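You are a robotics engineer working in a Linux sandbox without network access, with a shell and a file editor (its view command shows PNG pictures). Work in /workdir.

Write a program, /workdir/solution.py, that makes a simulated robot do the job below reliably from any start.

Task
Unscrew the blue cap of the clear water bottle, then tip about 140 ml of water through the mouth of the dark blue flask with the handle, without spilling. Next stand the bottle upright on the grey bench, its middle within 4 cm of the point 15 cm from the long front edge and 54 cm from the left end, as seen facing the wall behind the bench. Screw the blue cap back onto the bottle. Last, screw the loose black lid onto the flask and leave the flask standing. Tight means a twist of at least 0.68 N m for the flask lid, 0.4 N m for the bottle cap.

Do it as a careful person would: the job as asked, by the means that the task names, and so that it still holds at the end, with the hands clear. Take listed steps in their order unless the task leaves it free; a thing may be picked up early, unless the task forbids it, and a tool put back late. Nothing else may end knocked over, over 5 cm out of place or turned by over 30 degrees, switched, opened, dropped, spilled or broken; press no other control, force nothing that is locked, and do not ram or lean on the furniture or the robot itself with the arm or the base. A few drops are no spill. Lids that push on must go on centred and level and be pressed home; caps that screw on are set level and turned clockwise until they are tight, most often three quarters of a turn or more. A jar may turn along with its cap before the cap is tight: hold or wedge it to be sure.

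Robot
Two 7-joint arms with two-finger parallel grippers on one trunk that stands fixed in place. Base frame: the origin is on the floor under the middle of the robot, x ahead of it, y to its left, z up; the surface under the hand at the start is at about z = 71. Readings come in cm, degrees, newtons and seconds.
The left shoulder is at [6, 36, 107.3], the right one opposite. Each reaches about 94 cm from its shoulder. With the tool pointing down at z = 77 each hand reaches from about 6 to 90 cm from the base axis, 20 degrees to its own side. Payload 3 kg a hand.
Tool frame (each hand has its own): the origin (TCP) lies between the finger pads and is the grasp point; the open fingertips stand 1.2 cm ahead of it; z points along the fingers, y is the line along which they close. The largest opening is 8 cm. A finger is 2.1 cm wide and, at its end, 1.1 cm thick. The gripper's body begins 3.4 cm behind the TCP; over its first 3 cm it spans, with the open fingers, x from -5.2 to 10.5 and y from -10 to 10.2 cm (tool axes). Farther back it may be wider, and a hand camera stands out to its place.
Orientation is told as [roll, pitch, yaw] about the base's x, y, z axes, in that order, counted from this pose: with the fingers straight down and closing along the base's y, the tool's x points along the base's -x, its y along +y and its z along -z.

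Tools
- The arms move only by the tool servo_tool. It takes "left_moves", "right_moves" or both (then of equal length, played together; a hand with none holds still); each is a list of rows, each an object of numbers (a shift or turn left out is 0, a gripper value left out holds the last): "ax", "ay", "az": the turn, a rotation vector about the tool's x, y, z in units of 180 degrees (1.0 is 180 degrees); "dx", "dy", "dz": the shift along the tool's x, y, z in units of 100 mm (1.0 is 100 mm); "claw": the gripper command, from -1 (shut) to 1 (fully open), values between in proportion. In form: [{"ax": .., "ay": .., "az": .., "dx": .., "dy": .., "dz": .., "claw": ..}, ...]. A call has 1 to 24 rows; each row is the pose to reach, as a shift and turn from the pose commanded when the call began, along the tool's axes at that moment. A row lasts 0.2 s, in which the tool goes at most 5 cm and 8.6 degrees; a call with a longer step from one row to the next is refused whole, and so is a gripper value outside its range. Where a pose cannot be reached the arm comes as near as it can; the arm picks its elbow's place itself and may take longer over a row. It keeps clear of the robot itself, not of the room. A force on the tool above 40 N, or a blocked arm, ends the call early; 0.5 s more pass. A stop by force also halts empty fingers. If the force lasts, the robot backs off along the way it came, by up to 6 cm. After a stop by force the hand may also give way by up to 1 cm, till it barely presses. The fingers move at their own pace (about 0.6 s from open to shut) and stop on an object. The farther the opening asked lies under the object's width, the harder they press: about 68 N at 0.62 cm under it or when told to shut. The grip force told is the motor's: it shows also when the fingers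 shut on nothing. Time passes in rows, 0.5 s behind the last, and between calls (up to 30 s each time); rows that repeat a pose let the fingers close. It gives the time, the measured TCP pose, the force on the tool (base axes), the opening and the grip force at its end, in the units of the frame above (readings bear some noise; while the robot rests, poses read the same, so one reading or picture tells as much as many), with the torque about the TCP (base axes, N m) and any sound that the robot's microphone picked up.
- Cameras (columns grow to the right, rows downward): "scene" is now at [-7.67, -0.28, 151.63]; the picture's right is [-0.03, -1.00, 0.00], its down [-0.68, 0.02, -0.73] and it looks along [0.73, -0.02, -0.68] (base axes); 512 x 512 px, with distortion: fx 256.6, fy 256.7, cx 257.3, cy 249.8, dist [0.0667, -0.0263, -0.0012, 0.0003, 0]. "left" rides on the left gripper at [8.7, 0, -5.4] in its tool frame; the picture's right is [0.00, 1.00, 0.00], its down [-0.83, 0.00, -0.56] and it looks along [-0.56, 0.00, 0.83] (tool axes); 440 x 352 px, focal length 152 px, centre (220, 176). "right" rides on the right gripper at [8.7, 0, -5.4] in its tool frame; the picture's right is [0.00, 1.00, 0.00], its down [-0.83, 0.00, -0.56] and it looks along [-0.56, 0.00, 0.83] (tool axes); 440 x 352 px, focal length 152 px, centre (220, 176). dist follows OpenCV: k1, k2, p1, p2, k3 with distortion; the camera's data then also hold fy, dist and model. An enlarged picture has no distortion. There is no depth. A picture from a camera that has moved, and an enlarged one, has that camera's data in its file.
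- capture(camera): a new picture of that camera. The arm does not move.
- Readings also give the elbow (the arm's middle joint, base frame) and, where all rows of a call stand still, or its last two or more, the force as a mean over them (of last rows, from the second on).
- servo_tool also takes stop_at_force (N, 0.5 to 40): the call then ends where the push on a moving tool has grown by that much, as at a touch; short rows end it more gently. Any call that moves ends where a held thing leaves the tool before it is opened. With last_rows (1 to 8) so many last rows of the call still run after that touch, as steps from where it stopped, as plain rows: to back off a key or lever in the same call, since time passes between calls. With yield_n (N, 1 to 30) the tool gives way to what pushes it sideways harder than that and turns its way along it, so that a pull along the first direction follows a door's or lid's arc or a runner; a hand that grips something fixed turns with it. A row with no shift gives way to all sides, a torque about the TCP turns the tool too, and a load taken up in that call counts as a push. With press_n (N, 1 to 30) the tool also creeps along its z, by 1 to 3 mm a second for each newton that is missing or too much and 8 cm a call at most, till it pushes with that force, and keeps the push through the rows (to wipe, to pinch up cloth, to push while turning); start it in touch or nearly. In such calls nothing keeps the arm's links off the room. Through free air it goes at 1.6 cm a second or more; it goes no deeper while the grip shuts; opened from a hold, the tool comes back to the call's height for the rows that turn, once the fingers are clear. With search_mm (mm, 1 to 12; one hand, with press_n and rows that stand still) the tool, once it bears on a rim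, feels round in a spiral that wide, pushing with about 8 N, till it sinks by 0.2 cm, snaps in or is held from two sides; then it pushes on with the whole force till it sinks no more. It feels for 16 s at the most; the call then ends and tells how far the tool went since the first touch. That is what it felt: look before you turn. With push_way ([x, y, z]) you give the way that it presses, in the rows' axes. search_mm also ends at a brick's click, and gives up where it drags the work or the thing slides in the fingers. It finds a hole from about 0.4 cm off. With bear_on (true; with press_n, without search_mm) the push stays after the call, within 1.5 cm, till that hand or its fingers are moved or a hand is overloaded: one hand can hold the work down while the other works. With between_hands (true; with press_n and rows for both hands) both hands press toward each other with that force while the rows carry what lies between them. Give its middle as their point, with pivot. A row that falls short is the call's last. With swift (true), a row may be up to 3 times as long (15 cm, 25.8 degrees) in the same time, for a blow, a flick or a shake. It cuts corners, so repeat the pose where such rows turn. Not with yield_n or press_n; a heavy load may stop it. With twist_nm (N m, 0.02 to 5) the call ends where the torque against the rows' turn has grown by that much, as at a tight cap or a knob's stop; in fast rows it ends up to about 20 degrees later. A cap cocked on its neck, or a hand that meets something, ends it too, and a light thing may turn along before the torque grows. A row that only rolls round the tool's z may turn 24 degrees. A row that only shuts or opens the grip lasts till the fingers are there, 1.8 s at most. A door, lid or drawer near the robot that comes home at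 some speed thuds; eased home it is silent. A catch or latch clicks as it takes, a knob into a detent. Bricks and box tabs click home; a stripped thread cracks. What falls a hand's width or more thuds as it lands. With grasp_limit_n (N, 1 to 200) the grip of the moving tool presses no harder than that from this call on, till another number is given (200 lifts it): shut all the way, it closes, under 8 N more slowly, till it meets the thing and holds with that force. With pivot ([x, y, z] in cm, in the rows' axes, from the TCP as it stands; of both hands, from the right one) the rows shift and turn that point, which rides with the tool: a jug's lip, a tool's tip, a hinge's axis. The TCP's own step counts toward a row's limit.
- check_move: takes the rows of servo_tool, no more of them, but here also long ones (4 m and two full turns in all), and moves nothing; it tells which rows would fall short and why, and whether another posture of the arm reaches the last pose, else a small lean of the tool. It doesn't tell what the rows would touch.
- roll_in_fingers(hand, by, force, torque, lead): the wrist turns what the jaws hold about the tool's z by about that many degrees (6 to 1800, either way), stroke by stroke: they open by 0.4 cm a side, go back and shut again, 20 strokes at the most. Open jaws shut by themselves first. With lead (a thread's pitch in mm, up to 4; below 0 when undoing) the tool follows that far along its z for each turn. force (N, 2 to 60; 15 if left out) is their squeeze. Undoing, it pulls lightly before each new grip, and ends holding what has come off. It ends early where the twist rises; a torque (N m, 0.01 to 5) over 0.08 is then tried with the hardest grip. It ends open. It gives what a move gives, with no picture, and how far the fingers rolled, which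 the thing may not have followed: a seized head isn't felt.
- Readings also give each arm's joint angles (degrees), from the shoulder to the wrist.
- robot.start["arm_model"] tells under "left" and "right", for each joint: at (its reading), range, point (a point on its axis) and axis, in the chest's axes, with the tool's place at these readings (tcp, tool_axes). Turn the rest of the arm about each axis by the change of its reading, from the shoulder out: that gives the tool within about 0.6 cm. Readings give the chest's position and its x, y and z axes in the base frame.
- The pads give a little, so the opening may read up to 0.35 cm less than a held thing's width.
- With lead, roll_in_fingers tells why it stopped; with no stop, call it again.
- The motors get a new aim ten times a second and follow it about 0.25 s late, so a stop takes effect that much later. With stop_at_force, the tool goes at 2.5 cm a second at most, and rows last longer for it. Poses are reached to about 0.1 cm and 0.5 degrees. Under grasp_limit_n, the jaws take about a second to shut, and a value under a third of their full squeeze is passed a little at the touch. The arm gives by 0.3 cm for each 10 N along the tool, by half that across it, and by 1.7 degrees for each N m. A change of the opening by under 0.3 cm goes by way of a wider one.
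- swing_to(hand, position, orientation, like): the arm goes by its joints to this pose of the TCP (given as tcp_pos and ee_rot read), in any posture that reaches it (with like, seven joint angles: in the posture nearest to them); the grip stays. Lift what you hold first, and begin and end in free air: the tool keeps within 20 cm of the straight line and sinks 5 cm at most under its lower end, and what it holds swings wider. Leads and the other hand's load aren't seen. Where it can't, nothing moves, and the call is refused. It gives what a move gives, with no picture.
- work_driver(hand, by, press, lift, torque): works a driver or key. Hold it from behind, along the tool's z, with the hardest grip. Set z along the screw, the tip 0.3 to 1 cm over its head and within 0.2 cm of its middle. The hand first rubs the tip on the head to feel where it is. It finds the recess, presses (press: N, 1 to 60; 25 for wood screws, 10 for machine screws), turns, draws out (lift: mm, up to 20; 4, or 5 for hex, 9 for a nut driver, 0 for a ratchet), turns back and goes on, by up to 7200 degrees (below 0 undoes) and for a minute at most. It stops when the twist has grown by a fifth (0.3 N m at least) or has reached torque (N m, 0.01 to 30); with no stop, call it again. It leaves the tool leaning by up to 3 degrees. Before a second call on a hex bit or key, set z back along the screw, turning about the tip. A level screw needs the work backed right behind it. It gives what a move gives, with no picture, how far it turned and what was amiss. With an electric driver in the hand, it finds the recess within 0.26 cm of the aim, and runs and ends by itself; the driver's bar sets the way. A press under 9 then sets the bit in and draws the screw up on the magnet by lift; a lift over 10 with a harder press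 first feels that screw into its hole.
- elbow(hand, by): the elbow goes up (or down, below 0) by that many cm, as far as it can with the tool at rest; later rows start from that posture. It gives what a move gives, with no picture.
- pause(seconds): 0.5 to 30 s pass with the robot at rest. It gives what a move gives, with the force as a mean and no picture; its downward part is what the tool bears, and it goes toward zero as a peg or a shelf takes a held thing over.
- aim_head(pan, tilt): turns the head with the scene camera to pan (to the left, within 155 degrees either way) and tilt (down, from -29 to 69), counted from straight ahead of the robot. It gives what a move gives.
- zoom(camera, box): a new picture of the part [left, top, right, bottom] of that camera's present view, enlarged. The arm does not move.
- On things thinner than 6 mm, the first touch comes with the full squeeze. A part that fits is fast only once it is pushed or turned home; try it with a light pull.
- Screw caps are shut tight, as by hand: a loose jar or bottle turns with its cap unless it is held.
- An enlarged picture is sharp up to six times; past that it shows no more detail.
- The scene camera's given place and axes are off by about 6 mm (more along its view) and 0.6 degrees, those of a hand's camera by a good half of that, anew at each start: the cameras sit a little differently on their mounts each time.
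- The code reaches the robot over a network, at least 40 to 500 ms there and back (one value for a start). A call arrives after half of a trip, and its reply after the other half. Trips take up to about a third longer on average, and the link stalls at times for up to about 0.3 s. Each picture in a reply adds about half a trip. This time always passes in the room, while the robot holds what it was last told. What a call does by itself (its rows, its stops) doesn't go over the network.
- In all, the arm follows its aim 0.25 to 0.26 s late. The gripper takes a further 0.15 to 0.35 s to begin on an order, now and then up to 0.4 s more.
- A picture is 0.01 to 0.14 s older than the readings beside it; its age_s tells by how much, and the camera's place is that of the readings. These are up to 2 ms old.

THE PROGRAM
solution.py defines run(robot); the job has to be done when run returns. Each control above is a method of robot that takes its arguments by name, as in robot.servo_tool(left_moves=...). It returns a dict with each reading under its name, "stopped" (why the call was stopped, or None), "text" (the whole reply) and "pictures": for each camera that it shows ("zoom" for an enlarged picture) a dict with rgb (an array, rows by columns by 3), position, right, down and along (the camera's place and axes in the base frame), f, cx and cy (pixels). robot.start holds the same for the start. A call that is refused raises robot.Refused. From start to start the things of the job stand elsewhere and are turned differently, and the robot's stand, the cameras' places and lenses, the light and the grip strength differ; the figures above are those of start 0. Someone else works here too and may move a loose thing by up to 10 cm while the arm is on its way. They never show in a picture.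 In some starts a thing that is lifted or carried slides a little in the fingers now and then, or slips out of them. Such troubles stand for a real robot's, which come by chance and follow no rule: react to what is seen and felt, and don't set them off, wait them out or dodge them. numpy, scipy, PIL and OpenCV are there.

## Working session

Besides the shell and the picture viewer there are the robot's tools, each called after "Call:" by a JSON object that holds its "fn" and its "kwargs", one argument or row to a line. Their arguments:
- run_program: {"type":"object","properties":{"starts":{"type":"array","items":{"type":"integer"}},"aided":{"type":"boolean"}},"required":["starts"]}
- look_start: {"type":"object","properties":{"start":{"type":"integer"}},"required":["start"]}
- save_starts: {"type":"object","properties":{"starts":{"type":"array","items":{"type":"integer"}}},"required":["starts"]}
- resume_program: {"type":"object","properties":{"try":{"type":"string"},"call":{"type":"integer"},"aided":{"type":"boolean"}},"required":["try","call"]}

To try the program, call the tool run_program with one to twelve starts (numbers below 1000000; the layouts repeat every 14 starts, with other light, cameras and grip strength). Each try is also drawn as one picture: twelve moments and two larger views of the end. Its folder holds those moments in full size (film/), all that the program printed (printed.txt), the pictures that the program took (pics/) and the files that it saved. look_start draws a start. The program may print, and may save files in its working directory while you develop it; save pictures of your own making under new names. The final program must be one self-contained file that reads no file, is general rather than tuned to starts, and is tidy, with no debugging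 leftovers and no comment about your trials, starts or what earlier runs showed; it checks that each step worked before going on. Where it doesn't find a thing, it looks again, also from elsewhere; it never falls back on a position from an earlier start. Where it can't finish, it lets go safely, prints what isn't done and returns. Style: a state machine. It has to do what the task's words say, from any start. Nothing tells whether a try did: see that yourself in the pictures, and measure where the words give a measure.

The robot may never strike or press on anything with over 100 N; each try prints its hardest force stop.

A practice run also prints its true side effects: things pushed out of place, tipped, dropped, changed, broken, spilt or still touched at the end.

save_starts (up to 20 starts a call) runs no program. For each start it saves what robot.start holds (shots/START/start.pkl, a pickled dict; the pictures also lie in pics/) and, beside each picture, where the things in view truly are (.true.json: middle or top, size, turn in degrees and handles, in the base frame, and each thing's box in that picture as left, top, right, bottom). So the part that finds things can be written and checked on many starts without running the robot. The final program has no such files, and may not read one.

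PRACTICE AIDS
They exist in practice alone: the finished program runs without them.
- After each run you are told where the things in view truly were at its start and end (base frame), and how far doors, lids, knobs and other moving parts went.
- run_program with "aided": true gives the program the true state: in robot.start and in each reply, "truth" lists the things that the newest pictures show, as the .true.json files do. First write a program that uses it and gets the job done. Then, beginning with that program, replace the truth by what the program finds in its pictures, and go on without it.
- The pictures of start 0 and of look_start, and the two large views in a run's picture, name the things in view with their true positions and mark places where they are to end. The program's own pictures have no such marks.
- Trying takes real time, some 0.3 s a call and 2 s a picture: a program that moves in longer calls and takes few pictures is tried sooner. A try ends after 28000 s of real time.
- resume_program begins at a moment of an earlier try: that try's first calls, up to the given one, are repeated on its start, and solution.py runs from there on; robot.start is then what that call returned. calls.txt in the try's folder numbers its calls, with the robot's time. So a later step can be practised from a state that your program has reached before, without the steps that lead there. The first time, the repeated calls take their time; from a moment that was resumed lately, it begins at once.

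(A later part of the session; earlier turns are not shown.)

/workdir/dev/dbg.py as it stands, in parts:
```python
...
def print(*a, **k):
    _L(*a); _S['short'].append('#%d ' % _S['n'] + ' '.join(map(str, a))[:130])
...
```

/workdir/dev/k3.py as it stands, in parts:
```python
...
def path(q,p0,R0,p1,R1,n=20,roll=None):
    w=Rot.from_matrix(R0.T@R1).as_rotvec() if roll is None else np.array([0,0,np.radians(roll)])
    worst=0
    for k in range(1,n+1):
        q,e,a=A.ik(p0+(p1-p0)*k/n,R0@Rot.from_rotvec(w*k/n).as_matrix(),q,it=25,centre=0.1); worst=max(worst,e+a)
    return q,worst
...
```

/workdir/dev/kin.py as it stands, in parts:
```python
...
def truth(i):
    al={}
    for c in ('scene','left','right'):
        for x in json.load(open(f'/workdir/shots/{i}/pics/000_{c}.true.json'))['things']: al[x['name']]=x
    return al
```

```bash
cd /workdir; cut -c1-170 runs/012_start203/log.txt | head -330
```

```text
1 t2 survey>go_to_lookout R8  [47.94,-32.00,114.13] y0 l0.1 F[0.9,1.1,-0.1] T-0.04 g7.98/0 
2 t5 survey>go_to_lookout L7  [52.01,53.90,115.90] az-90 t90.0 F[-0.4,-0.4,0.0] T0.02 g8.00/0 
   5 z1 see bottle [67.90,20.93,93.91] s0.91 a0.0 yaw 140.0 tilt 0 ERR [-0.40,0.23,-0.39]
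   6 z2 see flask [72.01,5.23,87.71] s0.79 a0.0 yaw -21.0 tilt 0 ERR [-0.43,0.18,-0.29]
   7 z3 see lid [73.70,-17.78,70.41] s0.98 a0.0 
8 t15 survey>go_to_lookout R3  [48.01,-31.95,113.89] y0 l0.0 F[0.4,0.3,-0.3] T0.02 g7.98/0 
9 t16 survey>go_to_lookout L3  [51.98,53.94,116.02] az0 t90.0 F[-0.5,-0.1,-0.4] T-0.03 g8.00/0 
   bench_corner (array([62.62, 72.87, 71.  ]), 0.0)
11 t19 survey>go_to_lookout R3  [48.03,-31.94,114.00] y0 l0.0 F[-0.1,0.0,0.1] T0.00 g7.98/0 
12 t20 survey>go_to_lookout L3  [52.06,54.06,115.99] az0 t90.0 F[-0.4,-0.1,-0.1] T0.00 g8.00/0 
13 t23 calibrate R11  [64.98,0.98,110.14] y32 l0.2 F[1.1,0.1,-0.2] T-0.02 g7.98/0 
   14 z5 see flask [71.70,4.50,89.09] s1.00 a0.0 yaw -21.0 tilt 0 ERR [-0.74,-0.55,1.09]
   15 z6 see flask [71.67,4.48,89.16] s1.00 a0.0 yaw -21.0 tilt 0 ERR [-0.77,-0.57,1.16]
16 t27 calibrate R5  [66.50,1.19,100.16] y32 l20.4 F[0.5,-0.2,-1.1] T-0.01 g7.98/0 
   17 z7 see flask [71.46,4.32,88.70] s1.00 a0.0 yaw -21.0 tilt 0 ERR [-0.98,-0.73,0.70]
18 t32 calibrate R16  [68.94,2.67,99.88] y122 l0.1 F[0.6,-0.3,0.1] T-0.01 g7.98/0 
   19 z8 see flask [72.97,4.34,89.07] s1.00 a0.0 yaw -21.0 tilt 0 ERR [0.53,-0.71,1.07]
20 t37 calibrate R14  [70.47,2.69,99.84] y212 l0.3 F[-0.7,-0.4,0.0] T0.00 g7.98/0 
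   21 z9 see flask [73.11,5.59,89.09] s1.00 a0.0 yaw -21.0 tilt 0 ERR [0.67,0.53,1.09]
   mount_error (array([ 0.13,  0.18,  1.22,  0.  , -0.  ,  0.  ]), array([72.43,  5.04, 88.06]), 0.5507963395730477)
22 t41 move_flask>watch R14  [72.24,2.62,104.07] y122 l0.3 F[-0.8,0.4,1.1] T-0.01 g7.98/0 
   23 z10 see flask [72.46,4.98,88.21] s1.00 a0.0 yaw -21.0 tilt 0 ERR [0.02,-0.07,0.21]
   handle_bearing None
25 t46 move_flask>watch R11  [71.24,3.43,104.19] y52 l0.1 F[-1.0,0.3,-1.1] T-0.03 g7.98/0 
   26 z12 see flask [72.38,4.98,88.19] s1.00 a0.0 yaw -21.0 tilt 0 ERR [-0.06,-0.07,0.19]
   handle_bearing -18.0
   28 z14 see bottle [67.49,20.84,94.17] s1.00 a0.0 yaw 140.0 tilt 0 ERR [-0.81,0.14,-0.13]
   29 z15 see lid [73.55,-17.78,70.55] s0.95 a0.0 yaw -90.0 tilt 0 ERR [-0.45,0.12,-0.45]
30 t53 move_flask>reach_down R9  [71.89,4.73,99.51] y2 l0.2 F[-0.4,-0.4,1.0] T0.01 g7.98/0 
31 t54 move_flask>reach_down R3  [72.41,5.04,97.17] y2 l0.3 F[-1.6,-0.4,0.4] T0.02 g7.98/0 
   32 z16 see flask [72.37,5.02,88.17] s1.00 a0.0 yaw -21.0 tilt 0 ERR [-0.07,-0.03,0.17]
33 t58 move_flask>reach_down R6 stop=8 [72.40,5.18,90.72] y2 l0.3 F[0.0,-0.1,0.1] T0.03 g7.98/0 
   34 z17 see flask [72.40,5.04,88.14] s1.00 a0.0 yaw -21.0 tilt 0 ERR [-0.04,-0.02,0.14]
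35 t62 move_flask>reach_down R4 stop=8 [72.29,4.94,87.18] y1 l0.2 F[-1.0,-0.3,-0.9] T0.00 g7.98/0 
36 t64 move_flask>reach_down R1 gras=40.0 [72.30,4.96,87.23] y1 l0.2 F[0.23,0.21,-0.1] T0.02 g6.55/36 
37 t65 move_flask R3  [72.47,5.03,88.00] y1 l0.2 F[0.5,-0.3,-1.6] T-0.01 g6.55/36 
38 t67 move_flask R6  [69.02,-1.95,88.16] y-15 l0.1 F[0.2,0.1,-2.0] T0.03 g6.55/37 
39 t70 move_flask R8 stop=4 [68.94,-2.09,87.20] y-15 l0.1 F[0.0,-0.1,-2.7] T0.00 g6.55/37 STOP7 
40 t71 move_flask>free_right R1  [68.95,-2.08,87.22] y-15 l0.1 F[-0.02,0.07,-0.49] T-0.01 g7.94/0 
41 t73 move_flask>free_right R5  [69.28,-2.10,99.45] y-15 l0.1 F[0.1,0.2,-0.6] T0.01 g7.94/0 
   42 z18 see flask [69.02,-2.15,88.16] s1.00 a0.0 yaw -38.0 tilt 0 ERR [-0.12,-0.04,0.16]
43 t78 take_bottle>watch R18  [66.24,10.47,105.39] y110 l0.3 F[0.1,-0.6,0.4] T-0.03 g7.94/0 
   44 z19 see bottle [68.25,20.55,94.49] s1.00 a0.0 yaw 140.0 tilt 0 ERR [-0.05,-0.15,0.19]
45 t84 take_bottle>reach_in L19  [66.11,26.19,107.96] az-70 t0.2 F[0.2,0.3,0.5] T0.00 g8.00/0 
   46 z20 see bottle [68.25,20.56,94.46] s1.00 a0.0 yaw 140.0 tilt 0 ERR [-0.05,-0.14,0.16]
47 t88 take_bottle>reach_in L9  [64.39,30.85,81.10] az-70 t0.3 F[-0.3,0.3,0.3] T0.04 g8.00/0 
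   48 z21 see bottle [68.24,20.52,94.49] s1.00 a0.0 yaw 140.0 tilt 0 ERR [-0.06,-0.18,0.19]
49 t91 take_bottle>reach_in L5 stop=8 [66.46,25.71,81.07] az-70 t0.2 F[0.9,0.3,-0.1] T-0.01 g8.00/0 
   50 z22 see bottle [68.24,20.58,94.44] s1.00 a0.0 yaw 140.0 tilt 0 ERR [-0.06,-0.12,0.14]
51 t95 take_bottle>reach_in L5 stop=8 [68.25,20.93,80.95] az-70 t0.3 F[1.3,0.1,0.1] T0.00 g8.00/0 
   52 z23 see bottle [68.24,20.49,94.56] s1.00 a0.0 yaw 140.0 tilt 0 ERR [-0.06,-0.21,0.26]
53 t98 take_bottle>reach_in L1 gras=30.0 [68.26,20.93,80.98] az-70 t0.1 F[0.03,-0.03,0.26] T-0.01 g6.12/28 
   54 z24 see bottle [68.27,20.50,94.56] s0.94 a0.0 yaw 140.0 tilt 0 ERR [-0.03,-0.20,0.16]
   least_lean 48
55 t101 unscrew_cap>take_off R1  [66.25,10.45,105.39] y110 l0.3 F[-0.32,0.16,-0.03] T-0.01 g5.69/0 
56 t107 unscrew_cap>reach_down R22  [68.13,20.60,101.56] y-2 l48.0 F[0.2,0.8,-0.6] T-0.01 g5.49/0 
   57 z25 see bottle [68.20,20.69,94.42] s0.98 a0.0 yaw 140.0 tilt 0 ERR [-0.10,-0.01,0.02]
58 t110 unscrew_cap>reach_down R5 stop=8 [68.02,20.65,97.02] y-2 l48.1 F[-0.1,0.0,-0.3] T0.00 g5.49/0 
   59 z26 see bottle [68.20,20.64,94.38] s0.95 a0.0 yaw 140.0 tilt 0 ERR [-0.10,-0.06,-0.02]
60 t114 unscrew_cap>reach_down R4 stop=8 [68.25,20.67,94.18] y-2 l48.1 F[0.3,0.6,1.1] T0.04 g5.49/0 
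61 t116 unscrew_cap>reach_down R1 gras=200.0 [68.26,20.67,94.17] y-2 l48.0 F[0.06,0.07,-0.13] T0.04 g3.13/61 
62 t120 unscrew_cap>take_off R14  [68.16,20.60,94.34] y107 l47.5 F[3.6,0.6,0.2] T0.00 g3.13/60 
63 t121 unscrew_cap>grip_anew R1  [68.10,20.58,94.38] y107 l47.6 F[1.01,0.69,-0.15] T-0.01 g4.63/0 
64 t123 unscrew_cap>grip_anew R3  [68.19,20.58,94.42] y107 l48.1 F[-0.7,-0.3,0.1] T-0.03 g4.63/0 
65 t126 unscrew_cap>grip_anew R14  [68.27,20.57,94.52] y-2 l48.2 F[-0.1,-0.6,0.8] T-0.02 g4.63/0 
66 t128 unscrew_cap>grip_anew R3  [68.13,20.62,94.20] y-2 l48.2 F[-0.7,0.4,0.8] T0.00 g4.63/0 
67 t130 unscrew_cap>grip_anew R1 gras=200.0 [68.18,20.63,94.32] y-2 l48.2 F[0.75,0.66,1.39] T0.01 g3.15/61 
68 t134 unscrew_cap>take_off R14  [68.30,20.65,94.46] y107 l47.9 F[1.8,0.8,3.7] T-0.02 g3.15/61 
69 t135 unscrew_cap>grip_anew R1  [68.21,20.68,94.33] y107 l48.0 F[0.71,0.42,1.26] T0.00 g4.64/0 
70 t137 unscrew_cap>grip_anew R3  [68.15,20.67,94.42] y107 l48.0 F[0.0,-0.3,0.0] T-0.01 g4.64/0 
71 t141 unscrew_cap>grip_anew R14  [68.22,20.64,94.54] y-2 l48.1 F[-0.2,0.2,-0.1] T0.01 g4.64/0 
72 t142 unscrew_cap>grip_anew R3  [68.18,20.62,94.35] y-2 l48.1 F[-0.5,-0.1,-0.1] T0.02 g4.64/0 
73 t144 unscrew_cap>grip_anew R1 gras=200.0 [68.18,20.63,94.38] y-2 l48.1 F[0.25,0.16,0.11] T0.00 g3.12/61 
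74 t147 unscrew_cap>take_off R14  [68.15,20.59,94.50] y107 l48.0 F[2.3,1.3,0.8] T-0.04 g3.12/61 
75 t149 unscrew_cap>grip_anew R1  [68.16,20.61,94.50] y107 l48.0 F[0.57,0.51,-0.1] T0.04 g4.65/0 
76 t150 unscrew_cap>grip_anew R3  [68.13,20.71,94.38] y107 l48.0 F[0.3,0.4,0.2] T-0.01 g4.65/0 
77 t154 unscrew_cap>grip_anew R14  [68.35,20.67,94.49] y-2 l47.7 F[-1.0,-0.3,0.2] T-0.02 g4.65/0 
78 t156 unscrew_cap>grip_anew R3  [68.17,20.59,94.48] y-2 l48.2 F[-0.2,0.3,0.4] T-0.02 g4.65/0 
79 t158 unscrew_cap>grip_anew R1 gras=200.0 [68.17,20.62,94.48] y-2 l48.2 F[0.11,0.55,0.21] T0.02 g3.14/61 
80 t159 unscrew_cap>take_off R1  [68.16,20.63,94.52] y0 l48.2 F[0.0,0.4,0.0] T0.01 g3.14/61 
81 t162 unscrew_cap>take_off R8 stop=6 [68.20,20.74,96.67] y0 l48.2 F[-0.2,-0.5,-0.1] T-0.01 g3.14/61 
82 t163 unscrew_cap>take_off R4  [68.01,20.66,101.77] y0 l48.2 F[0.0,-0.3,0.2] T-0.01 g3.14/61 
83 t165 lift_bottle L4  [68.41,20.84,83.98] az-70 t0.0 F[-0.1,0.6,-2.5] T0.01 g6.12/27 
84 t186 lift_bottle>weigh L0 seco=20 [68.41,20.84,83.97] az-70 t0.0 F[0.0,0.02,-2.54] T-0.03 g6.11/28 
   85 z27 see open bottle [68.30,20.59,95.57] s1.00 a0.0 yaw 140.0 tilt 0 ERR [-0.20,-0.01,0.07] inleft [11.60,0.19,0.20]
86 t189 pour R3  [68.06,20.65,102.59] y0 l48.2 F[0.5,-0.6,0.1] T-0.03 g3.14/61 
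87 t192 pour R13  [72.36,0.16,104.20] y35 l0.3 F[0.3,0.5,-0.6] T0.00 g3.14/61 
   88 z28 see flask [69.06,-2.16,88.21] s1.00 a0.0 yaw -38.0 tilt 0 ERR [-0.09,-0.06,0.21]
89 t196 pour L12  [82.49,7.34,84.10] az-55 t0.3 F[-0.5,0.1,-1.8] T0.02 g6.11/28 
90 t200 pour>tilt_to L13  [82.05,7.23,88.43] az-55 t55.1 F[0.8,0.5,-2.8] T-0.02 g6.12/28 
   91 z29 see open bottle [74.37,1.60,95.07] s1.00 a55.1 yaw 143.0 tilt 55 ERR [-0.12,-0.10,0.05] inleft [11.61,0.00,0.21]
   92 z30 see flask [69.06,-2.17,88.19] s1.00 a0.0 yaw -38.0 tilt 0 ERR [-0.09,-0.06,0.19]
93 t204 pour>tilt_to L5  [80.00,5.73,89.12] az-55 t70.0 F[0.0,-0.2,-3.1] T0.00 g6.12/28 
   94 z31 see open bottle [71.23,-0.70,92.99] s1.00 a70.0 yaw 136.0 tilt 70 ERR [-0.09,-0.09,-0.03] inleft [11.54,0.08,0.21]
   95 z32 see flask [69.06,-2.16,88.22] s0.95 a0.0 yaw -38.0 tilt 0 ERR [-0.09,-0.05,0.22]
96 t208 pour>tilt_to L7  [79.94,5.71,90.41] az-55 t83.3 F[-0.1,-0.2,-2.8] T0.02 g6.12/28 
   97 z33 see open bottle [70.62,-1.09,91.73] s0.78 a83.3 yaw 129.0 tilt 84 ERR [-0.06,-0.08,-0.04] inleft [11.61,0.04,0.20]
98 t213 pour>tilt_to L18  [79.93,5.74,91.16] az-55 t89.0 F[-0.06,0.09,-2.5] T0.01 g6.12/28 
99 t217 pour>weigh L0 seco=3 [79.93,5.74,91.16] az-55 t89.0 F[0.0,0.04,-2.19] T0.02 g6.11/28 
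   100 z34 see open bottle [70.49,-1.09,91.40] s0.72 a89.0 yaw 125.0 tilt 89 ERR [-0.11,-0.07,0.03] inleft [11.65,-0.04,0.20]
101 t222 pour>tilt_to L16  [79.88,5.71,91.62] az-55 t91.5 F[-0.03,-0.05,-1.9] T0.03 g6.11/27 
102 t226 pour>weigh L0 seco=3 [79.88,5.71,91.62] az-55 t91.5 F[0.14,0.11,-1.71] T0.00 g6.11/28 
   103 z35 see open bottle [70.42,-1.10,91.35] s0.70 a91.5 yaw 124.0 tilt 92 ERR [-0.08,-0.08,0.01] inleft [11.66,-0.03,0.18]
104 t231 pour>tilt_to L15  [80.02,5.66,91.85] az-55 t92.7 F[0.01,0.06,-1.18] T-0.01 g6.11/27 
105 t239 pour>weigh L0 seco=7 [80.02,5.66,91.85] az-55 t92.7 F[-0.05,0.02,-1.24] T0.00 g6.11/28 
   106 z36 see open bottle [70.60,-1.18,91.29] s0.70 a92.7 yaw 123.0 tilt 93 ERR [-0.11,-0.06,0.06] inleft [11.65,0.01,0.22]
107 t244 pour>tilt_to L15  [80.02,5.75,91.90] az-55 t93.0 F[-0.06,0.05,-1.38] T0.00 g6.11/26 
108 t252 pour>weigh L0 seco=7 [80.02,5.75,91.90] az-55 t93.0 F[0.05,0.06,-1.18] T0.00 g6.11/27 
109 t254 pour>tilt_to L7  [80.12,5.76,89.81] az-55 t78.4 F[0.0,0.2,-1.1] T0.02 g6.11/26 
110 t263 pour>weigh L0 seco=8 [80.13,5.77,89.82] az-55 t78.4 F[-0.03,0.04,-1.16] T0.00 g6.11/27 
Poured about 141 ml.
111 t266 stand_bottle>tilt_to L7  [81.93,7.29,88.36] az-55 t55.0 F[-0.6,0.8,-2.3] T0.02 g6.11/26 
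   112 z37 see open bottle [74.20,1.63,95.06] s0.96 a55.0 yaw 143.0 tilt 55 ERR [-0.07,-0.11,0.03] inleft [11.69,0.01,0.26]
113 t270 stand_bottle>tilt_to L13  [82.18,7.35,83.98] az-55 t0.4 F[-0.9,0.2,-1.4] T0.01 g6.11/27 
114 t273 stand_bottle L9  [76.39,18.14,83.79] az-70 t0.3 F[-0.1,-0.3,-1.5] T0.03 g6.11/26 
115 t274 stand_bottle L4 stop=4 [76.25,18.25,82.40] az-70 t0.3 F[0.1,-0.6,0.0] T0.00 g6.11/27 
116 t277 stand_bottle L18 stop=4 [76.35,18.23,80.99] az-70 t0.3 F[0.2,0.3,0.0] T0.03 g6.11/27 STOP7 
117 t278 stand_bottle L1  [76.35,18.23,80.99] az-70 t0.3 F[0.24,0.04,-0.2] T-0.01 g8.00/0 
118 t280 stand_bottle>watch R5  [67.31,11.11,102.43] y38 l0.2 F[-0.4,0.0,0.0] T0.02 g3.14/62 
   119 z38 see open bottle NONE yaw 140.0 tilt 0 true [76.50,18.00,92.50]
   120 z39 see open bottle NONE yaw 140.0 tilt 0 true [76.50,18.00,92.50]
   121 z40 see open bottle [75.19,18.12,92.67] s1.00 a0.0 yaw 140.0 tilt 0 ERR [-1.31,0.12,0.17]
Trying "stand_bottle" anew: the open bottle was not where it had been.
122 t287 take_bottle>free_left L6  [72.90,27.35,80.94] az-70 t0.3 F[0.4,-0.7,-0.4] T-0.02 g8.00/0 
123 t291 take_bottle>go_to_lookout R13  [48.01,-31.63,113.84] y-0 l0.1 F[-1.1,0.4,0.5] T0.02 g3.14/61 
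124 t294 take_bottle>free_left L9  [73.00,27.25,108.37] az-70 t0.2 F[-0.3,0.4,0.6] T-0.01 g8.00/0 
125 t296 take_bottle>free_left L8  [54.01,45.95,107.45] az-69 t0.3 F[-0.3,-0.4,-0.1] T0.00 g8.00/0 
126 t300 take_bottle>watch R16  [70.38,5.34,103.66] y110 l0.1 F[0.1,0.6,-0.2] T-0.02 g3.14/61 
   127 z41 see open bottle [76.43,18.04,92.55] s0.96 a0.0 yaw 140.0 tilt 0 ERR [-0.07,0.04,0.05]
128 t303 take_bottle>reach_in L3  [54.01,45.99,108.14] az-70 t0.3 F[0.2,0.3,-0.1] T0.02 g8.00/0 
129 t306 take_bottle>reach_in L9  [74.51,23.78,108.11] az-70 t0.3 F[0.6,0.5,-1.3] T0.02 g8.00/0 
   130 z42 see open bottle [76.44,18.14,92.47] s0.95 a0.0 yaw 140.0 tilt 0 ERR [-0.06,0.14,-0.03]
131 t310 take_bottle>reach_in L9  [72.78,28.60,81.22] az-70 t0.2 F[-0.3,-0.2,0.5] T-0.01 g8.00/0 
   132 z43 see open bottle [76.42,18.04,92.56] s0.96 a0.0 yaw 140.0 tilt 0 ERR [-0.08,0.04,0.06]
133 t314 take_bottle>reach_in L5 stop=8 [74.75,23.30,81.08] az-70 t0.2 F[0.3,1.1,-0.2] T0.03 g8.00/0 
   134 z44 see open bottle [76.43,18.08,92.51] s0.95 a0.0 yaw 140.0 tilt 0 ERR [-0.07,0.08,0.01]
135 t318 take_bottle>reach_in L5 stop=8 [76.28,18.46,80.94] az-70 t0.2 F[0.2,0.0,0.3] T-0.01 g8.00/0 
   136 z45 see open bottle [76.44,18.12,92.49] s0.95 a0.0 yaw 140.0 tilt 0 ERR [-0.06,0.12,-0.01]
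137 t322 take_bottle>reach_in L1 gras=30.0 [76.31,18.49,81.02] az-70 t0.3 F[0.14,0.04,0.08] T0.02 g6.14/27 
   138 z46 see open bottle [76.44,18.12,92.49] s0.95 a0.0 yaw 140.0 tilt 0 ERR [-0.06,0.12,-0.01]
139 t328 set_cap>set_on R22  [76.60,18.09,101.55] y-2 l48.5 F[1.0,0.0,-0.2] T-0.02 g3.14/61 
   140 z47 see open bottle [76.33,18.00,92.61] s0.97 a0.0 yaw 140.0 tilt 0 ERR [-0.17,-0.00,0.11]
   141 z48 see cap [76.39,18.04,101.72] s0.97 a1.3 yaw 108.0 tilt 0 ERR [-0.30,-0.06,0.02] inright [0.01,-0.06,-0.26]
142 t332 set_cap>set_on R5  [76.29,18.03,97.12] y-3 l47.9 F[0.4,0.2,0.2] T0.00 g3.14/61 
   143 z49 see cap [76.09,17.98,97.25] s0.97 a1.4 yaw 108.0 tilt 0 ERR [-0.31,-0.02,-0.05] inright [0.03,-0.06,-0.23]
144 t334 set_cap>set_on R3  [76.37,18.05,95.82] y-2 l47.9 F[0.3,-0.1,0.6] T0.01 g3.14/61 
145 t337 set_cap>set_on R13 stop=4 [76.34,18.00,94.48] y-2 l48.1 F[-0.5,0.6,0.7] T0.01 g3.14/61 STOP12
146 t339 set_cap>set_on R1  [76.33,18.01,94.48] y-2 l48.1 F[0.2,-0.01,0.09] T-0.02 g4.63/0 
   least_lean 48
147 t340 screw_cap>grip_anew R3  [76.33,18.01,94.61] y-2 l48.1 F[-0.3,-0.4,-0.7] T0.03 g4.63/0 
148 t343 screw_cap>grip_anew R10  [76.34,17.99,94.65] y78 l48.5 F[0.1,-0.2,0.4] T-0.03 g4.63/0 
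149 t345 screw_cap>grip_anew R3  [76.39,17.97,94.55] y78 l47.9 F[0.3,-0.6,-0.6] T-0.02 g4.63/0 
150 t347 screw_cap>grip_anew R1 gras=200.0 [76.42,17.96,94.57] y78 l47.9 F[0.39,0.27,-0.35] T0.00 g3.13/61 
151 t350 screw_cap>screw_down R10 pres=6 twis=0.2 [76.36,17.93,94.51] y-2 l48.1 F[1.8,0.7,5.0] T0.06 g3.13/61 
152 t352 screw_cap>grip_anew R1  [76.34,17.93,94.52] y-2 l48.0 F[0.3,-0.37,0.16] T0.01 g4.64/0 
153 t353 screw_cap>grip_anew R3  [76.31,17.97,94.21] y-2 l48.1 F[-0.6,0.1,0.4] T0.00 g4.64/0 
154 t356 screw_cap>grip_anew R10  [76.35,18.04,94.22] y78 l47.9 F[-0.1,-1.2,0.4] T0.01 g4.64/0 
155 t358 screw_cap>grip_anew R3  [76.29,17.88,94.52] y77 l47.9 F[0.3,0.6,-0.5] T0.01 g4.64/0 
156 t360 screw_cap>grip_anew R1 gras=200.0 [76.32,17.88,94.50] y77 l48.1 F[1.38,-0.22,-0.1] T-0.01 g3.10/61 
157 t363 screw_cap>screw_down R10 pres=6 twis=0.2 [76.30,18.04,94.42] y-2 l47.9 F[2.6,-0.9,6.5] T-0.01 g3.10/62 
158 t365 screw_cap>grip_anew R1  [76.36,17.98,94.43] y-2 l47.9 F[0.31,-0.26,0.37] T-0.03 g4.60/0 
159 t367 screw_cap>grip_anew R3  [76.24,18.06,94.13] y-2 l47.9 F[0.9,0.1,-0.1] T-0.01 g4.60/0 
160 t370 screw_cap>grip_anew R10  [76.27,17.78,94.11] y77 l47.9 F[0.0,0.3,0.7] T0.00 g4.60/0 
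161 t371 screw_cap>grip_anew R3  [76.40,17.96,94.46] y78 l47.8 F[-0.6,0.3,-0.3] T0.02 g4.60/0 
162 t373 screw_cap>grip_anew R1 gras=200.0 [76.40,17.96,94.44] y78 l47.8 F[0.44,0.03,0.19] T-0.06 g3.13/61 
163 t376 screw_cap>screw_down R10 pres=6 twis=0.2 [76.35,17.96,94.40] y-2 l47.9 F[1.6,0.2,4.8] T0.02 g3.13/61 
164 t377 screw_cap>grip_anew R1  [76.35,17.95,94.40] y-2 l47.8 F[0.7,-0.04,0.2] T0.01 g4.63/0 
165 t379 screw_cap>grip_anew R3  [76.29,18.00,94.12] y-2 l48.0 F[0.4,-0.3,-0.6] T0.06 g4.63/0 
166 t382 screw_cap>grip_anew R10  [76.20,17.99,94.05] y78 l47.8 F[0.0,-1.3,-0.1] T0.04 g4.63/0 
167 t384 screw_cap>grip_anew R3  [76.31,17.90,94.27] y77 l47.9 F[-0.6,0.5,0.3] T0.00 g4.63/0 
168 t386 screw_cap>grip_anew R1 gras=200.0 [76.35,17.90,94.28] y78 l48.2 F[0.85,0.27,-0.1] T0.02 g3.18/61 
169 t387 screw_cap>screw_down R10 pres=6 twis=0.2 [76.22,18.10,94.30] y61 l48.3 F[0.3,0.5,1.0] T-0.53 g3.18/61 STOP4 
170 t388 screw_cap>screw_down R1  [76.29,17.93,94.27] y59 l48.1 F[0.9,0.3,0.3] T0.15 g3.17/61 
171 t389 screw_cap>screw_down R1  [76.27,17.94,94.27] y56 l48.2 F[0.6,0.3,0.7] T0.59 g3.17/61 
172 t391 screw_cap>screw_down R1  [76.27,17.97,94.31] y56 l48.2 F[0.56,-0.05,-0.18] T0.02 g4.64/0 
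173 t393 screw_cap>screw_down R4  [76.27,17.82,101.46] y56 l48.1 F[1.0,0.5,-0.1] T0.00 g4.64/0 
   174 z50 see bottle [76.18,17.89,94.47] s1.00 a0.0 yaw -153.0 tilt 1 ERR [-0.12,-0.11,0.07]
screwed cap True T ['0.59 '] off [-0.14,-0.11,0.01]
175 t395 screw_cap>free_right R1  [76.26,17.84,101.51] y56 l48.2 F[-0.18,0.08,-0.14] T0.02 g7.99/0 
176 t397 hold_flask>free_left L1  [76.26,18.48,81.02] az-71 t0.3 F[-0.09,-0.25,0.19] T-0.03 g7.99/0 
177 t399 hold_flask>free_left L6  [73.08,27.91,80.98] az-71 t0.3 F[-0.4,1.0,0.2] T0.02 g7.99/0 
178 t403 hold_flask>go_to_lookout R16  [48.11,-32.00,113.86] y-0 l0.1 F[0.5,0.2,-0.7] T0.00 g7.99/0 
179 t406 hold_flask>free_left L9  [72.93,27.83,107.95] az-71 t0.2 F[-0.3,-0.2,0.4] T-0.03 g7.99/0 
180 t408 hold_flask>free_left L8  [53.95,46.13,108.01] az-71 t0.3 F[0.0,-0.4,-0.2] T0.00 g7.99/0 
181 t413 hold_flask>watch R17  [69.87,-3.87,104.26] y115 l0.2 F[-0.2,-0.2,-0.2] T0.03 g7.99/0 
   182 z51 see flask [69.10,-2.24,88.20] s1.00 a0.0 yaw -38.0 tilt 0 ERR [-0.04,-0.13,0.20]
   handle_bearing None
184 t418 hold_flask>watch R11  [67.72,-3.66,104.07] y45 l0.2 F[-1.0,-0.6,-0.7] T0.02 g7.99/0 
   185 z53 see flask [69.08,-2.20,88.18] s1.00 a0.0 yaw -38.0 tilt 0 ERR [-0.07,-0.10,0.18]
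   handle_bearing -39.0
   least_lean 0
187 t422 hold_flask>watch R12  [73.13,-9.11,101.21] y120 l0.4 F[0.5,-0.7,-0.3] T0.01 g7.99/0 
   188 z55 see flask [69.14,-2.21,88.17] s1.00 a0.0 yaw -38.0 tilt 0 ERR [-0.01,-0.10,0.17]
189 t427 hold_flask L14  [53.91,45.96,107.97] az-60 t89.9 F[0.3,0.5,-0.7] T0.00 g7.99/0 
190 t431 hold_flask>reach_in L14  [66.21,3.08,107.65] az-60 t179.9 F[-0.3,-0.4,-1.0] T-0.03 g7.99/0 
   191 z56 see flask [69.14,-2.20,88.18] s1.00 a0.0 yaw -38.0 tilt 0 ERR [-0.01,-0.09,0.18]
192 t434 hold_flask>reach_in L8  [63.80,7.31,83.64] az-60 t179.9 F[-0.4,0.1,0.1] T-0.02 g7.99/0 
   193 z57 see flask [69.14,-2.20,88.17] s1.00 a0.0 yaw -38.0 tilt 0 ERR [-0.00,-0.09,0.17]
194 t438 hold_flask>reach_in L5 stop=8 [66.48,2.59,83.53] az-60 t179.8 F[-0.1,0.6,0.0] T0.00 g7.99/0 
   195 z58 see flask [69.14,-2.20,88.17] s1.00 a0.0 yaw -38.0 tilt 0 ERR [-0.00,-0.09,0.17]
196 t442 hold_flask>reach_in L5 stop=8 [69.05,-1.81,83.74] az-60 t179.6 F[0.2,-0.6,-0.3] T-0.01 g7.99/0 
   197 z59 see flask [69.14,-2.20,88.18] s1.00 a0.0 yaw -38.0 tilt 0 ERR [-0.00,-0.09,0.18]
198 t445 hold_flask>reach_in L1 gras=200.0 [69.12,-1.85,83.76] az-60 t179.6 F[-0.19,-0.09,0.38] T-0.03 g6.48/61 
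   199 z60 see flask [69.27,-2.18,88.20] s1.00 a0.0 yaw -38.0 tilt 0 ERR [0.12,-0.17,0.20]
200 t450 take_lid>watch R16  [71.21,-18.12,98.98] y15 l0.4 F[0.3,-0.6,0.6] T0.00 g7.99/0 
   201 z61 see lid [73.88,-18.06,71.15] s0.91 a0.0 yaw -90.0 tilt 0 ERR [-0.12,-0.16,0.15]
202 t452 take_lid>reach_down R3  [71.29,-18.16,99.50] y16 l0.3 F[0.2,0.3,-0.6] T-0.01 g7.99/0 
203 t457 take_lid>reach_down R16  [73.80,-18.05,99.43] y125 l0.1 F[0.0,-0.3,-0.5] T0.02 g7.99/0 
204 t459 take_lid>reach_down R6  [73.78,-18.30,85.04] y125 l0.1 F[0.1,0.9,0.5] T0.00 g7.99/0 
   205 z62 see lid [73.93,-18.08,71.23] s0.80 a0.0 yaw -90.0 tilt 0 ERR [-0.07,-0.18,0.23]
206 t464 take_lid>reach_down R6 stop=8 [74.05,-17.97,77.71] y125 l0.1 F[-0.4,-0.3,-0.1] T-0.05 g7.99/0 
   207 z63 see lid [73.94,-18.05,71.21] s0.85 a0.0 yaw -90.0 tilt 0 ERR [-0.06,-0.15,0.21]
208 t468 take_lid>reach_down R5 stop=8 [74.04,-18.13,72.99] y125 l0.2 F[0.0,0.2,-0.5] T0.03 g7.99/0 
209 t470 take_lid>reach_down R1 gras=60.0 [74.04,-18.14,73.00] y125 l0.3 F[0.23,0.0,0.06] T0.00 g6.84/61 
210 t472 set_lid>set_on R8  [73.92,-18.27,99.41] y125 l0.2 F[-0.2,0.1,-1.2] T0.00 g6.84/61 
211 t476 set_lid>set_on R15  [69.19,-2.08,104.21] y28 l0.4 F[-0.3,0.1,-1.1] T-0.03 g6.84/61 
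   212 z64 see flask [69.16,-2.13,88.20] s1.00 a0.0 yaw -38.0 tilt 0 ERR [0.01,-0.12,0.20]
213 t481 set_lid>set_on R13  [69.23,-2.07,104.21] y122 l0.3 F[-0.1,-0.6,-1.1] T-0.03 g6.84/61 
214 t484 set_lid>set_on R12  [69.21,-2.00,104.19] y208 l0.4 F[0.0,0.8,-0.6] T0.01 g6.84/61 
   215 z65 see flask [69.27,-2.10,88.25] s1.00 a0.0 yaw -38.0 tilt 0 ERR [0.13,-0.09,0.25]
   216 z66 see lid [69.03,-2.13,102.36] s0.59 a0.4 yaw -6.0 tilt 0 ERR [0.02,-0.13,0.16] inright [-0.23,0.04,1.83]
217 t489 set_lid>set_on R8  [69.18,-1.95,92.76] y208 l0.2 F[-0.5,0.0,-0.8] T0.02 g6.84/60 
   218 z67 see lid [68.94,-2.06,91.02] s0.53 a1.0 yaw -6.0 tilt 0 ERR [-0.06,-0.05,0.12] inright [-0.26,-0.01,1.74]
219 t493 set_lid>set_on R3  [69.28,-1.94,91.73] y208 l0.2 F[0.2,0.6,-0.5] T0.00 g6.84/61 
220 t496 set_lid>set_on R13 stop=4 [69.32,-2.02,90.46] y208 l0.3 F[0.7,-1.0,0.6] T-0.02 g6.84/61 STOP11
221 t497 set_lid>set_on R1  [69.32,-2.02,90.45] y208 l0.3 F[0.2,0.22,-0.01] T-0.05 g8.00/0 
   least_lean 0
222 t499 screw_lid>grip_anew R3  [69.32,-2.18,90.59] y208 l0.3 F[0.3,0.4,-0.3] T0.00 g8.00/0 
223 t501 screw_lid>grip_anew R1 gras=200.0 [69.33,-2.16,90.59] y208 l0.3 F[-1.04,0.84,0.15] T0.02 g6.74/60 
224 t505 screw_lid>screw_down R14 pres=6 twis=0.2 [69.20,-2.13,90.41] y68 l0.2 F[-2.4,1.1,5.9] T0.04 g6.74/60 
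225 t508 screw_lid>screw_down R13 pres=6 twis=0.2 [69.29,-2.05,90.28] y-62 l0.4 F[-4.3,-1.2,5.7] T0.05 g6.81/61 
226 t510 screw_lid>grip_anew R1  [69.28,-2.06,90.28] y-62 l0.4 F[0.11,-0.22,0.09] T0.02 g8.00/0 
227 t512 screw_lid>grip_anew R3  [69.22,-2.17,90.08] y-62 l0.2 F[0.3,0.9,-0.4] T0.01 g8.00/0 
228 t514 screw_lid>grip_anew R9  [69.17,-2.07,90.05] y119 l0.1 F[1.3,-0.2,0.2] T0.00 g8.00/0 
229 t516 screw_lid>grip_anew R3  [69.27,-2.18,90.15] y118 l0.2 F[-0.8,0.1,1.2] T-0.03 g8.00/0 
230 t518 screw_lid>grip_anew R1 gras=200.0 [69.28,-2.17,90.16] y118 l0.2 F[0.56,0.11,-0.09] T0.02 g6.79/61 
231 t521 screw_lid>screw_down R18 pres=6 twis=0.2 [69.22,-2.14,90.09] y48 l0.1 F[-0.6,0.1,0.8] T-0.58 g6.79/61 STOP9 
232 t522 screw_lid>screw_down R1  [69.20,-2.13,90.09] y47 l0.1 F[0.2,1.2,0.0] T0.42 g6.79/60 
233 t523 screw_lid>screw_down R1  [69.18,-2.13,90.09] y44 l0.1 F[-0.5,0.7,-0.1] T0.64 g6.79/61 
234 t524 screw_lid>screw_down R1  [69.17,-2.13,90.09] y41 l0.1 F[0.0,-0.8,0.1] T0.82 g6.79/60 
235 t525 screw_lid>screw_down R1  [69.23,-2.10,90.09] y40 l0.1 F[-3.5,-1.0,1.6] T0.87 g6.79/61 
236 t526 screw_lid>screw_down R1  [69.19,-2.11,90.08] y38 l0.0 F[-1.5,0.1,-0.4] T0.95 g6.79/61 
237 t528 screw_lid>screw_down R1  [69.21,-2.13,90.11] y37 l0.1 F[-0.51,-0.55,-0.06] T-0.01 g8.00/0 
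238 t530 screw_lid>screw_down R4  [69.10,-2.28,97.16] y37 l0.0 F[0.4,0.2,-0.2] T-0.03 g8.00/0 
   239 z68 see lid [69.19,-2.09,88.25] s0.81 a0.0 yaw 6.0 tilt 0 ERR [0.09,0.01,0.15]
screwed lid True T ['0.95 '] off [-0.03,0.03,-0.07]
240 t532 inspect>free_right R3  [69.02,-2.39,99.54] y37 l0.1 F[-0.2,-0.8,-0.1] T0.02 g8.00/0 
241 t534 inspect>free_left L1  [69.12,-1.85,83.73] az-61 t179.6 F[0.14,0.05,-0.37] T0.00 g8.01/0 
242 t536 inspect>free_left L7  [64.11,7.18,83.66] az-60 t179.6 F[1.1,0.6,0.5] T0.01 g8.01/0 
243 t539 inspect>go_to_lookout R11  [47.88,-31.84,114.04] y0 l0.1 F[0.5,-0.3,0.0] T0.00 g8.00/0 
244 t542 inspect>free_left L8  [64.26,6.84,108.22] az-61 t179.6 F[-0.1,-0.3,0.1] T0.00 g8.01/0 
245 t545 inspect>free_left L11  [53.58,46.36,107.99] az-61 t179.6 F[-1.0,-0.5,-0.7] T0.01 g8.01/0 
246 t548 inspect R11  [69.16,-2.17,104.30] y28 l0.1 F[-0.6,0.0,-0.4] T-0.01 g8.00/0 
   247 z69 see lid [69.14,-2.05,88.23] s0.88 a0.0 yaw 6.0 tilt 0 ERR [0.04,-0.05,0.13]
248 t552 inspect>watch R5  [65.98,10.38,106.63] y37 l0.3 F[1.0,0.0,-0.2] T0.01 g8.00/0 
   249 z70 see bottle [76.33,17.87,94.53] s1.00 a0.0 yaw -153.0 tilt 0 ERR [-0.17,-0.13,0.13]
250 t556 inspect>go_to_lookout R13  [48.06,-31.95,113.53] y0 l0.4 F[0.5,0.7,-0.6] T0.03 g8.00/0 
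All steps are done.
```

View /workdir/start0/pics/000_scene.png

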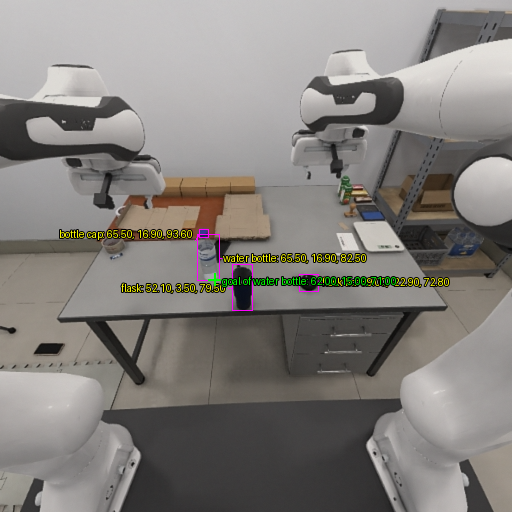

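```bash
cd /workdir; cat dev/kin.py; cat dev/x3.py; python3 - <<'E'
import sys; sys.path.insert(0,'dev')
import os; os.chdir('dev')
import kin
for i in range(14):
    T=kin.truth(i)
    print(i,{k:(v.get('centre') or v.get('top'), v.get('yaw')) for k,v in T.items() if k in('water bottle','flask')})
T=kin.truth(0)
for k,v in T.items(): print(k,v)
E
```

```text
import numpy as np, pickle, json
from scipy.spatial.transform import Rotation as Rot
from scipy.optimize import least_squares
def unit(v):
    v=np.asarray(v,float); return v/np.linalg.norm(v)
def rot(axis,deg):
    x,y,z=unit(axis); a=np.radians(deg); K=np.array([[0,-z,y],[z,0,-x],[-y,x,0]])
    return np.eye(3)+np.sin(a)*K+(1-np.cos(a))*K@K
DOWN=np.diag([-1.,1,-1])
class Arm:
    def __init__(s,start,side):
        m=start['arm_model'][side]
        A=np.array(start['chest axes']).T; c=np.array(start['chest position'])
        s.at=np.array(m['at']); s.rng=np.array(m['range'])
        s.pt=np.array(m['point'])@A.T+c; s.ax=np.array(m['axis'])@A.T
        s.tcp=A@np.array(m['tcp'])+c; s.R=Rot.from_matrix(A@np.array(m['tool_axes']).T).as_matrix()
    def fk(s,q):
        R=np.eye(3); t=np.zeros(3); pts=[]; axs=[]
        for p,a,d in zip(s.pt,s.ax,np.asarray(q)-s.at):
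            pts.append(R@p+t); axs.append(R@a)
            r=rot(a,d); t=t+R@(p-r@p); R=R@r
        return R@s.tcp+t,R@s.R,np.array(pts),np.array(axs)
    def ik(s,p,R,q0,it=60,centre=0.0):
        q=np.array(q0,float); mid=s.rng.mean(1); half=(s.rng[:,1]-s.rng[:,0])/2
        for k in range(it):
            P,Q,pts,axs=s.fk(q)
            e=np.r_[(p-P)/30,Rot.from_matrix(R@Q.T).as_rotvec()]
            J=np.vstack([np.cross(axs,P-pts).T/30,axs.T])
            Ji=J.T@np.linalg.inv(J@J.T+1e-4*np.eye(6))
            d=Ji@e
            if centre and k<it-8:
                g=-((q-mid)/half)**5
                d+=centre*(np.eye(7)-Ji@J)@g
            n=np.abs(d).max()
            if n>0.3: d*=0.3/n
            q=np.clip(q+np.degrees(d),s.rng[:,0]+1,s.rng[:,1]-1)
            if n<1e-5: break
        P,Q,pts,axs=s.fk(q)
        return q,np.linalg.norm(p-P),np.degrees(np.linalg.norm(Rot.from_matrix(R@Q.T).as_rotvec()))
    def margin(s,q): return np.minimum(q-s.rng[:,0],s.rng[:,1]-q)
def side(az,up=True):
    z=np.array([np.cos(np.radians(az)),np.sin(np.radians(az)),0]); x=np.array([0,0,1. if up else -1.])
    return np.column_stack([x,np.cross(z,x),z])
def load(i): return pickle.load(open(f'/workdir/shots/{i}/start.pkl','rb'))
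def truth(i):
    al={}
    for c in ('scene','left','right'):
        for x in json.load(open(f'/workdir/shots/{i}/pics/000_{c}.true.json'))['things']: al[x['name']]=x
    return al
def _body(job):
    h = job.right; rig = job.rig; shots = []
    def tr(name='bottle cap'):
        r = rig.call('capture', camera='right'); t = {t['name']: t for t in r['truth']}.get(name)
        if not t:
            r = rig.call('capture', camera='scene'); t = {t['name']: t for t in r['truth']}.get(name)
        return (np.array(t['centre']), t) if t else (None, None)
    def pics(tag, c, t, yaw):
        for height, y in ((24, yaw), (9, yaw + 90)):
            h.move(at_height(c, 72 + height), from_above(y)); rig.look('right', c, 3.5 if height < 20 else 10)
            shots.append(dict(tag=tag, zoom=_S['zoom'], true=t, mount=rig.mounts['right']))
        _pk.dump(shots, open('shots.pkl', 'wb'))
    job.survey(); job.calibrate(); job.move_flask(); job.take_bottle(); job.lean = least_lean([job.bottle()]); job.take_off(BOTTLE_CAP)
    S = job.work_spot + [15, -9, 0]; away = bearing(S - SHOULDER); yaw = away + 90
    R = from_above(yaw, job.lean); h.move(at_height(S, 98), R); h.move(at_height(S, 75), R); h.shift(-3.5 * UP, step=0.3, stop_at_force=3); h.open(5.5); h.shift(6 * UP)
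    c, t = tr(); print('laid', c - S, t['tilt']); pics('up', c, t, away)
    yaw = away - 90 + 0.0 if int(h.pose()[0][0] * 100) % 2 else away + 80
    try:
      for k in range(4):
        R = from_above(yaw, -45); p = at_height(c, 72.78) + (0.8 * heading(yaw) if k % 2 else 0) * (1 if k == 3 else -1)
        h.open(6.0); h.move(p + 9 * UP, R); st = h.move(p, R, step=1.0, stop_at_force=4); z = h.pose()[0][2]; h.shut(30.0); g = h.read('finger_gap')
        h.shift(4 * UP); R = from_above(yaw, 35); h.move(at_height(S, 76), R); st2 = h.shift(-4 * UP, step=0.3, stop_at_force=3); z2 = h.pose()[0][2]
        h.open(5.0); h.shift(7 * UP); c, t = tr(); print('tip', k, 'yaw %.0f' % yaw, st, z, g, st2, z2, '->', c - S, t['tilt'], t['yaw']); pics('tip%d' % k, c, dict(t, hand=yaw), away)
    except Setback as e:
        print('SETBACK', e); h.open(); h.shift(10 * UP)
    for name, shape, grip, cases in (('bottle cap', CAP, 0.75, ((12, 0), (24, 0), (24, 1), (24, 2), (24, 1), (24, 2))), ('flask lid', LID, 0.1, ((10, 1), (20, 0), (20, 1), (20, 2)))):
        h.move(at_height(S, 100), from_above(away)); c, t = tr(name)
        for height, speed in cases:
            if c is None or 10 < t['tilt'] < 170: break
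            R = from_above(105 if shape is LID else away + 80)
            h.open(); h.travel(c + (grip + 8) * UP, R, 95); h.move(c + grip * UP, R, step=2.0, stop_at_force=5); h.shut(60.0)
            D = S + ([0, -12, 0] if shape is LID else 0)
            h.rise(71 + height + 1.4); h.move(at_height(D + [0, -speed, 0], 71 + height + 1.4), R)
            p = h.pose()[0]; h.play([(p + [0, 2.0 * speed * (k + 1), 0], R) for k in range(4)], gap=8.0 if shape is LID else 4.0)
            rig.call('pause', seconds=2.0); h.move(at_height(D, 100), R); c, t = tr(name)
            print('drop', name, height, speed, '->', None if c is None else (c - D, t['tilt']))
            if c is not None and t['tilt'] > 10 and in_reach(at_height(c, 82), from_above(away)) and apart(c, job.places[RIM]) > 13: pics('drop', c, t, away)
0 {'water bottle': ([65.5, 16.9, 82.5], 157.0), 'flask': ([52.1, 3.5, 79.5], 13.0)}
1 {'water bottle': ([55.3, 15.5, 82.5], 36.0), 'flask': ([67.3, -3.5, 79.5], 5.0)}
2 {'water bottle': ([51.4, 18.8, 82.5], 151.0), 'flask': ([49.7, 0.2, 79.5], 164.0)}
3 {'water bottle': ([61.1, 18.4, 82.5], 27.0), 'flask': ([49.3, 3.0, 79.5], -83.0)}
4 {'water bottle': ([49.1, 24.4, 82.5], -83.0), 'flask': ([49.8, 5.6, 79.5], 140.0)}
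5 {'water bottle': ([66.4, 20.5, 82.5], -18.0), 'flask': ([77.6, 0.7, 79.5], -105.0)}
6 {'water bottle': ([60.1, 20.2, 82.5], 142.0), 'flask': ([61.9, -1.8, 79.5], 117.0)}
7 {'water bottle': ([68.3, 20.7, 82.5], 140.0), 'flask': ([74.4, 4.3, 79.5], -21.0)}
8 {'water bottle': ([54.2, 25.0, 82.5], 8.0), 'flask': ([58.6, 10.1, 79.5], -170.0)}
9 {'water bottle': ([46.9, 24.2, 82.5], -91.0), 'flask': ([66.4, 10.4, 79.5], 69.0)}
10 {'water bottle': ([63.7, 18.1, 82.5], -18.0), 'flask': ([70.6, 1.2, 79.5], -173.0)}
11 {'water bottle': ([48.6, 18.7, 82.5], 47.0), 'flask': ([47.1, -5.5, 79.5], -127.0)}
12 {'water bottle': ([54.4, 20.8, 82.5], -161.0), 'flask': ([61.2, 0.5, 79.5], 99.0)}
13 {'water bottle': ([53.0, 21.6, 82.5], -119.0), 'flask': ([51.9, -4.7, 79.5], 14.0)}
water bottle {'name': 'water bottle', 'centre': [65.5, 16.9, 82.5], 'size': [6.5, 6.5, 23.0], 'yaw': 157.0, 'tilt': 0, 'foot_top_z': [71.0, 94.0], 'box': [334, 103, 429, 146]}
flask {'name': 'flask', 'centre': [52.1, 3.5, 79.5], 'size': [10.7, 6.5, 17.0], 'yaw': 13.0, 'tilt': 0, 'foot_top_z': [71.0, 88.0], 'box': [308, 8, 399, 86]}
bench front {'name': 'bench front', 'top': [60.0, -1.0, 71.0], 'size': [132.0, 22.0], 'yaw': -90.0}
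bottle cap {'name': 'bottle cap', 'centre': [65.5, 16.9, 93.6], 'size': [3.3, 3.3, 1.4], 'yaw': 157.0, 'tilt': 0, 'foot_top_z': [92.9, 94.3], 'box': [412, 131, 440, 149]}
flask lid {'name': 'flask lid', 'centre': [59.0, -22.9, 72.8], 'size': [7.2, 7.0, 3.7], 'yaw': -90.0, 'tilt': 0, 'foot_top_z': [71.0, 74.7], 'box': [205, 76, 231, 106]}
```

```bash
cd /workdir; grep -n "left the\|leaves\|STOP [a-z]" runs/012_start205/log.txt | cut -c1-330; grep inleft runs/012_start205/log.txt runs/009_start100/log.txt runs/009_start106/log.txt | sed 's/see open bottle//' | awk '{print $1,$2,$5,$6,$NF}' | head -40; for d in runs/012_*; do s=${d#*start}; echo $((s%14)) $(grep -h bench_corner $d/log.txt | head -1); done; grep -h "hardest" runs/012_start210/log.txt | head -3 | cut -c1-400;  grep -h "STOP [a-z]" runs/012_start210/log.txt | cut -c1-300
```

```text
72:72 t132 pour R13  [53.64,5.32,104.18] y35 l0.2 F[-0.2,0.0,0.0] T0.01 g0.00/46 STOP row 13 (right hand): the held thing left the tool; the commanded pose is now the measured one heard: thud
73:Trying "pour" anew: stopped in row 13 (right hand): the held thing left the tool; the commanded pose is now the measured one.
runs/012_start205/log.txt: 70 s1.00 a0.1 [11.59,-0.03,0.24]
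runs/012_start205/log.txt: 77 s1.00 a55.0 [10.24,-0.10,0.38]
runs/012_start205/log.txt: 80 s1.00 a70.1 [10.11,-0.01,0.43]
runs/012_start205/log.txt: 83 s0.97 a82.9 [10.17,0.01,0.43]
runs/012_start205/log.txt: 86 s0.79 a89.0 [10.18,0.04,0.46]
runs/012_start205/log.txt: 89 s0.78 a90.7 [10.16,0.02,0.42]
runs/012_start205/log.txt: 92 s0.75 a93.2 [10.18,0.07,0.47]
runs/012_start205/log.txt: 98 s0.92 a55.1 [10.20,-0.09,0.38]
4 bench_corner (array([37.09, 78.64, 71. ]), 0.0)
5 bench_corner (array([62.63, 73.17, 71. ]), 0.0)
6 bench_corner (array([42.78, 73.06, 71. ]), 0.0)
7 bench_corner (array([62.62, 72.87, 71. ]), 0.0)
8 bench_corner (array([47.09, 78.86, 71. ]), 0.0)
9 bench_corner (array([42.87, 77.81, 71. ]), 0.0)
10 bench_corner (array([47.81, 73.73, 71. ]), 0.0)
11 bench_corner (array([43.47, 73.3 , 71. ]), -1.0)
12 bench_corner (array([42.56, 73.42, 71. ]), 0.0)
13 bench_corner (array([48.17, 73.07, 71. ]), 0.0)
0 bench_corner (array([47.9 , 68.44, 71. ]), 0.0)
1 bench_corner (array([47.7 , 67.99, 71. ]), 0.0)
190 t374 set_lid>set_on R12 stop=4 [54.10,-6.44,90.44] y212 l0.5 F[1.3,0.6,-0.9] T-0.06 g6.82/62 STOP row 8 (left hand): the force on the tool passed its limit at 40 N (the readings are from after the stop); the commanded pose is now the measured onegrep: runs/009_start100/log.txt: No such file or directory
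grep: runs/009_start106/log.txt: No such file or directory
```

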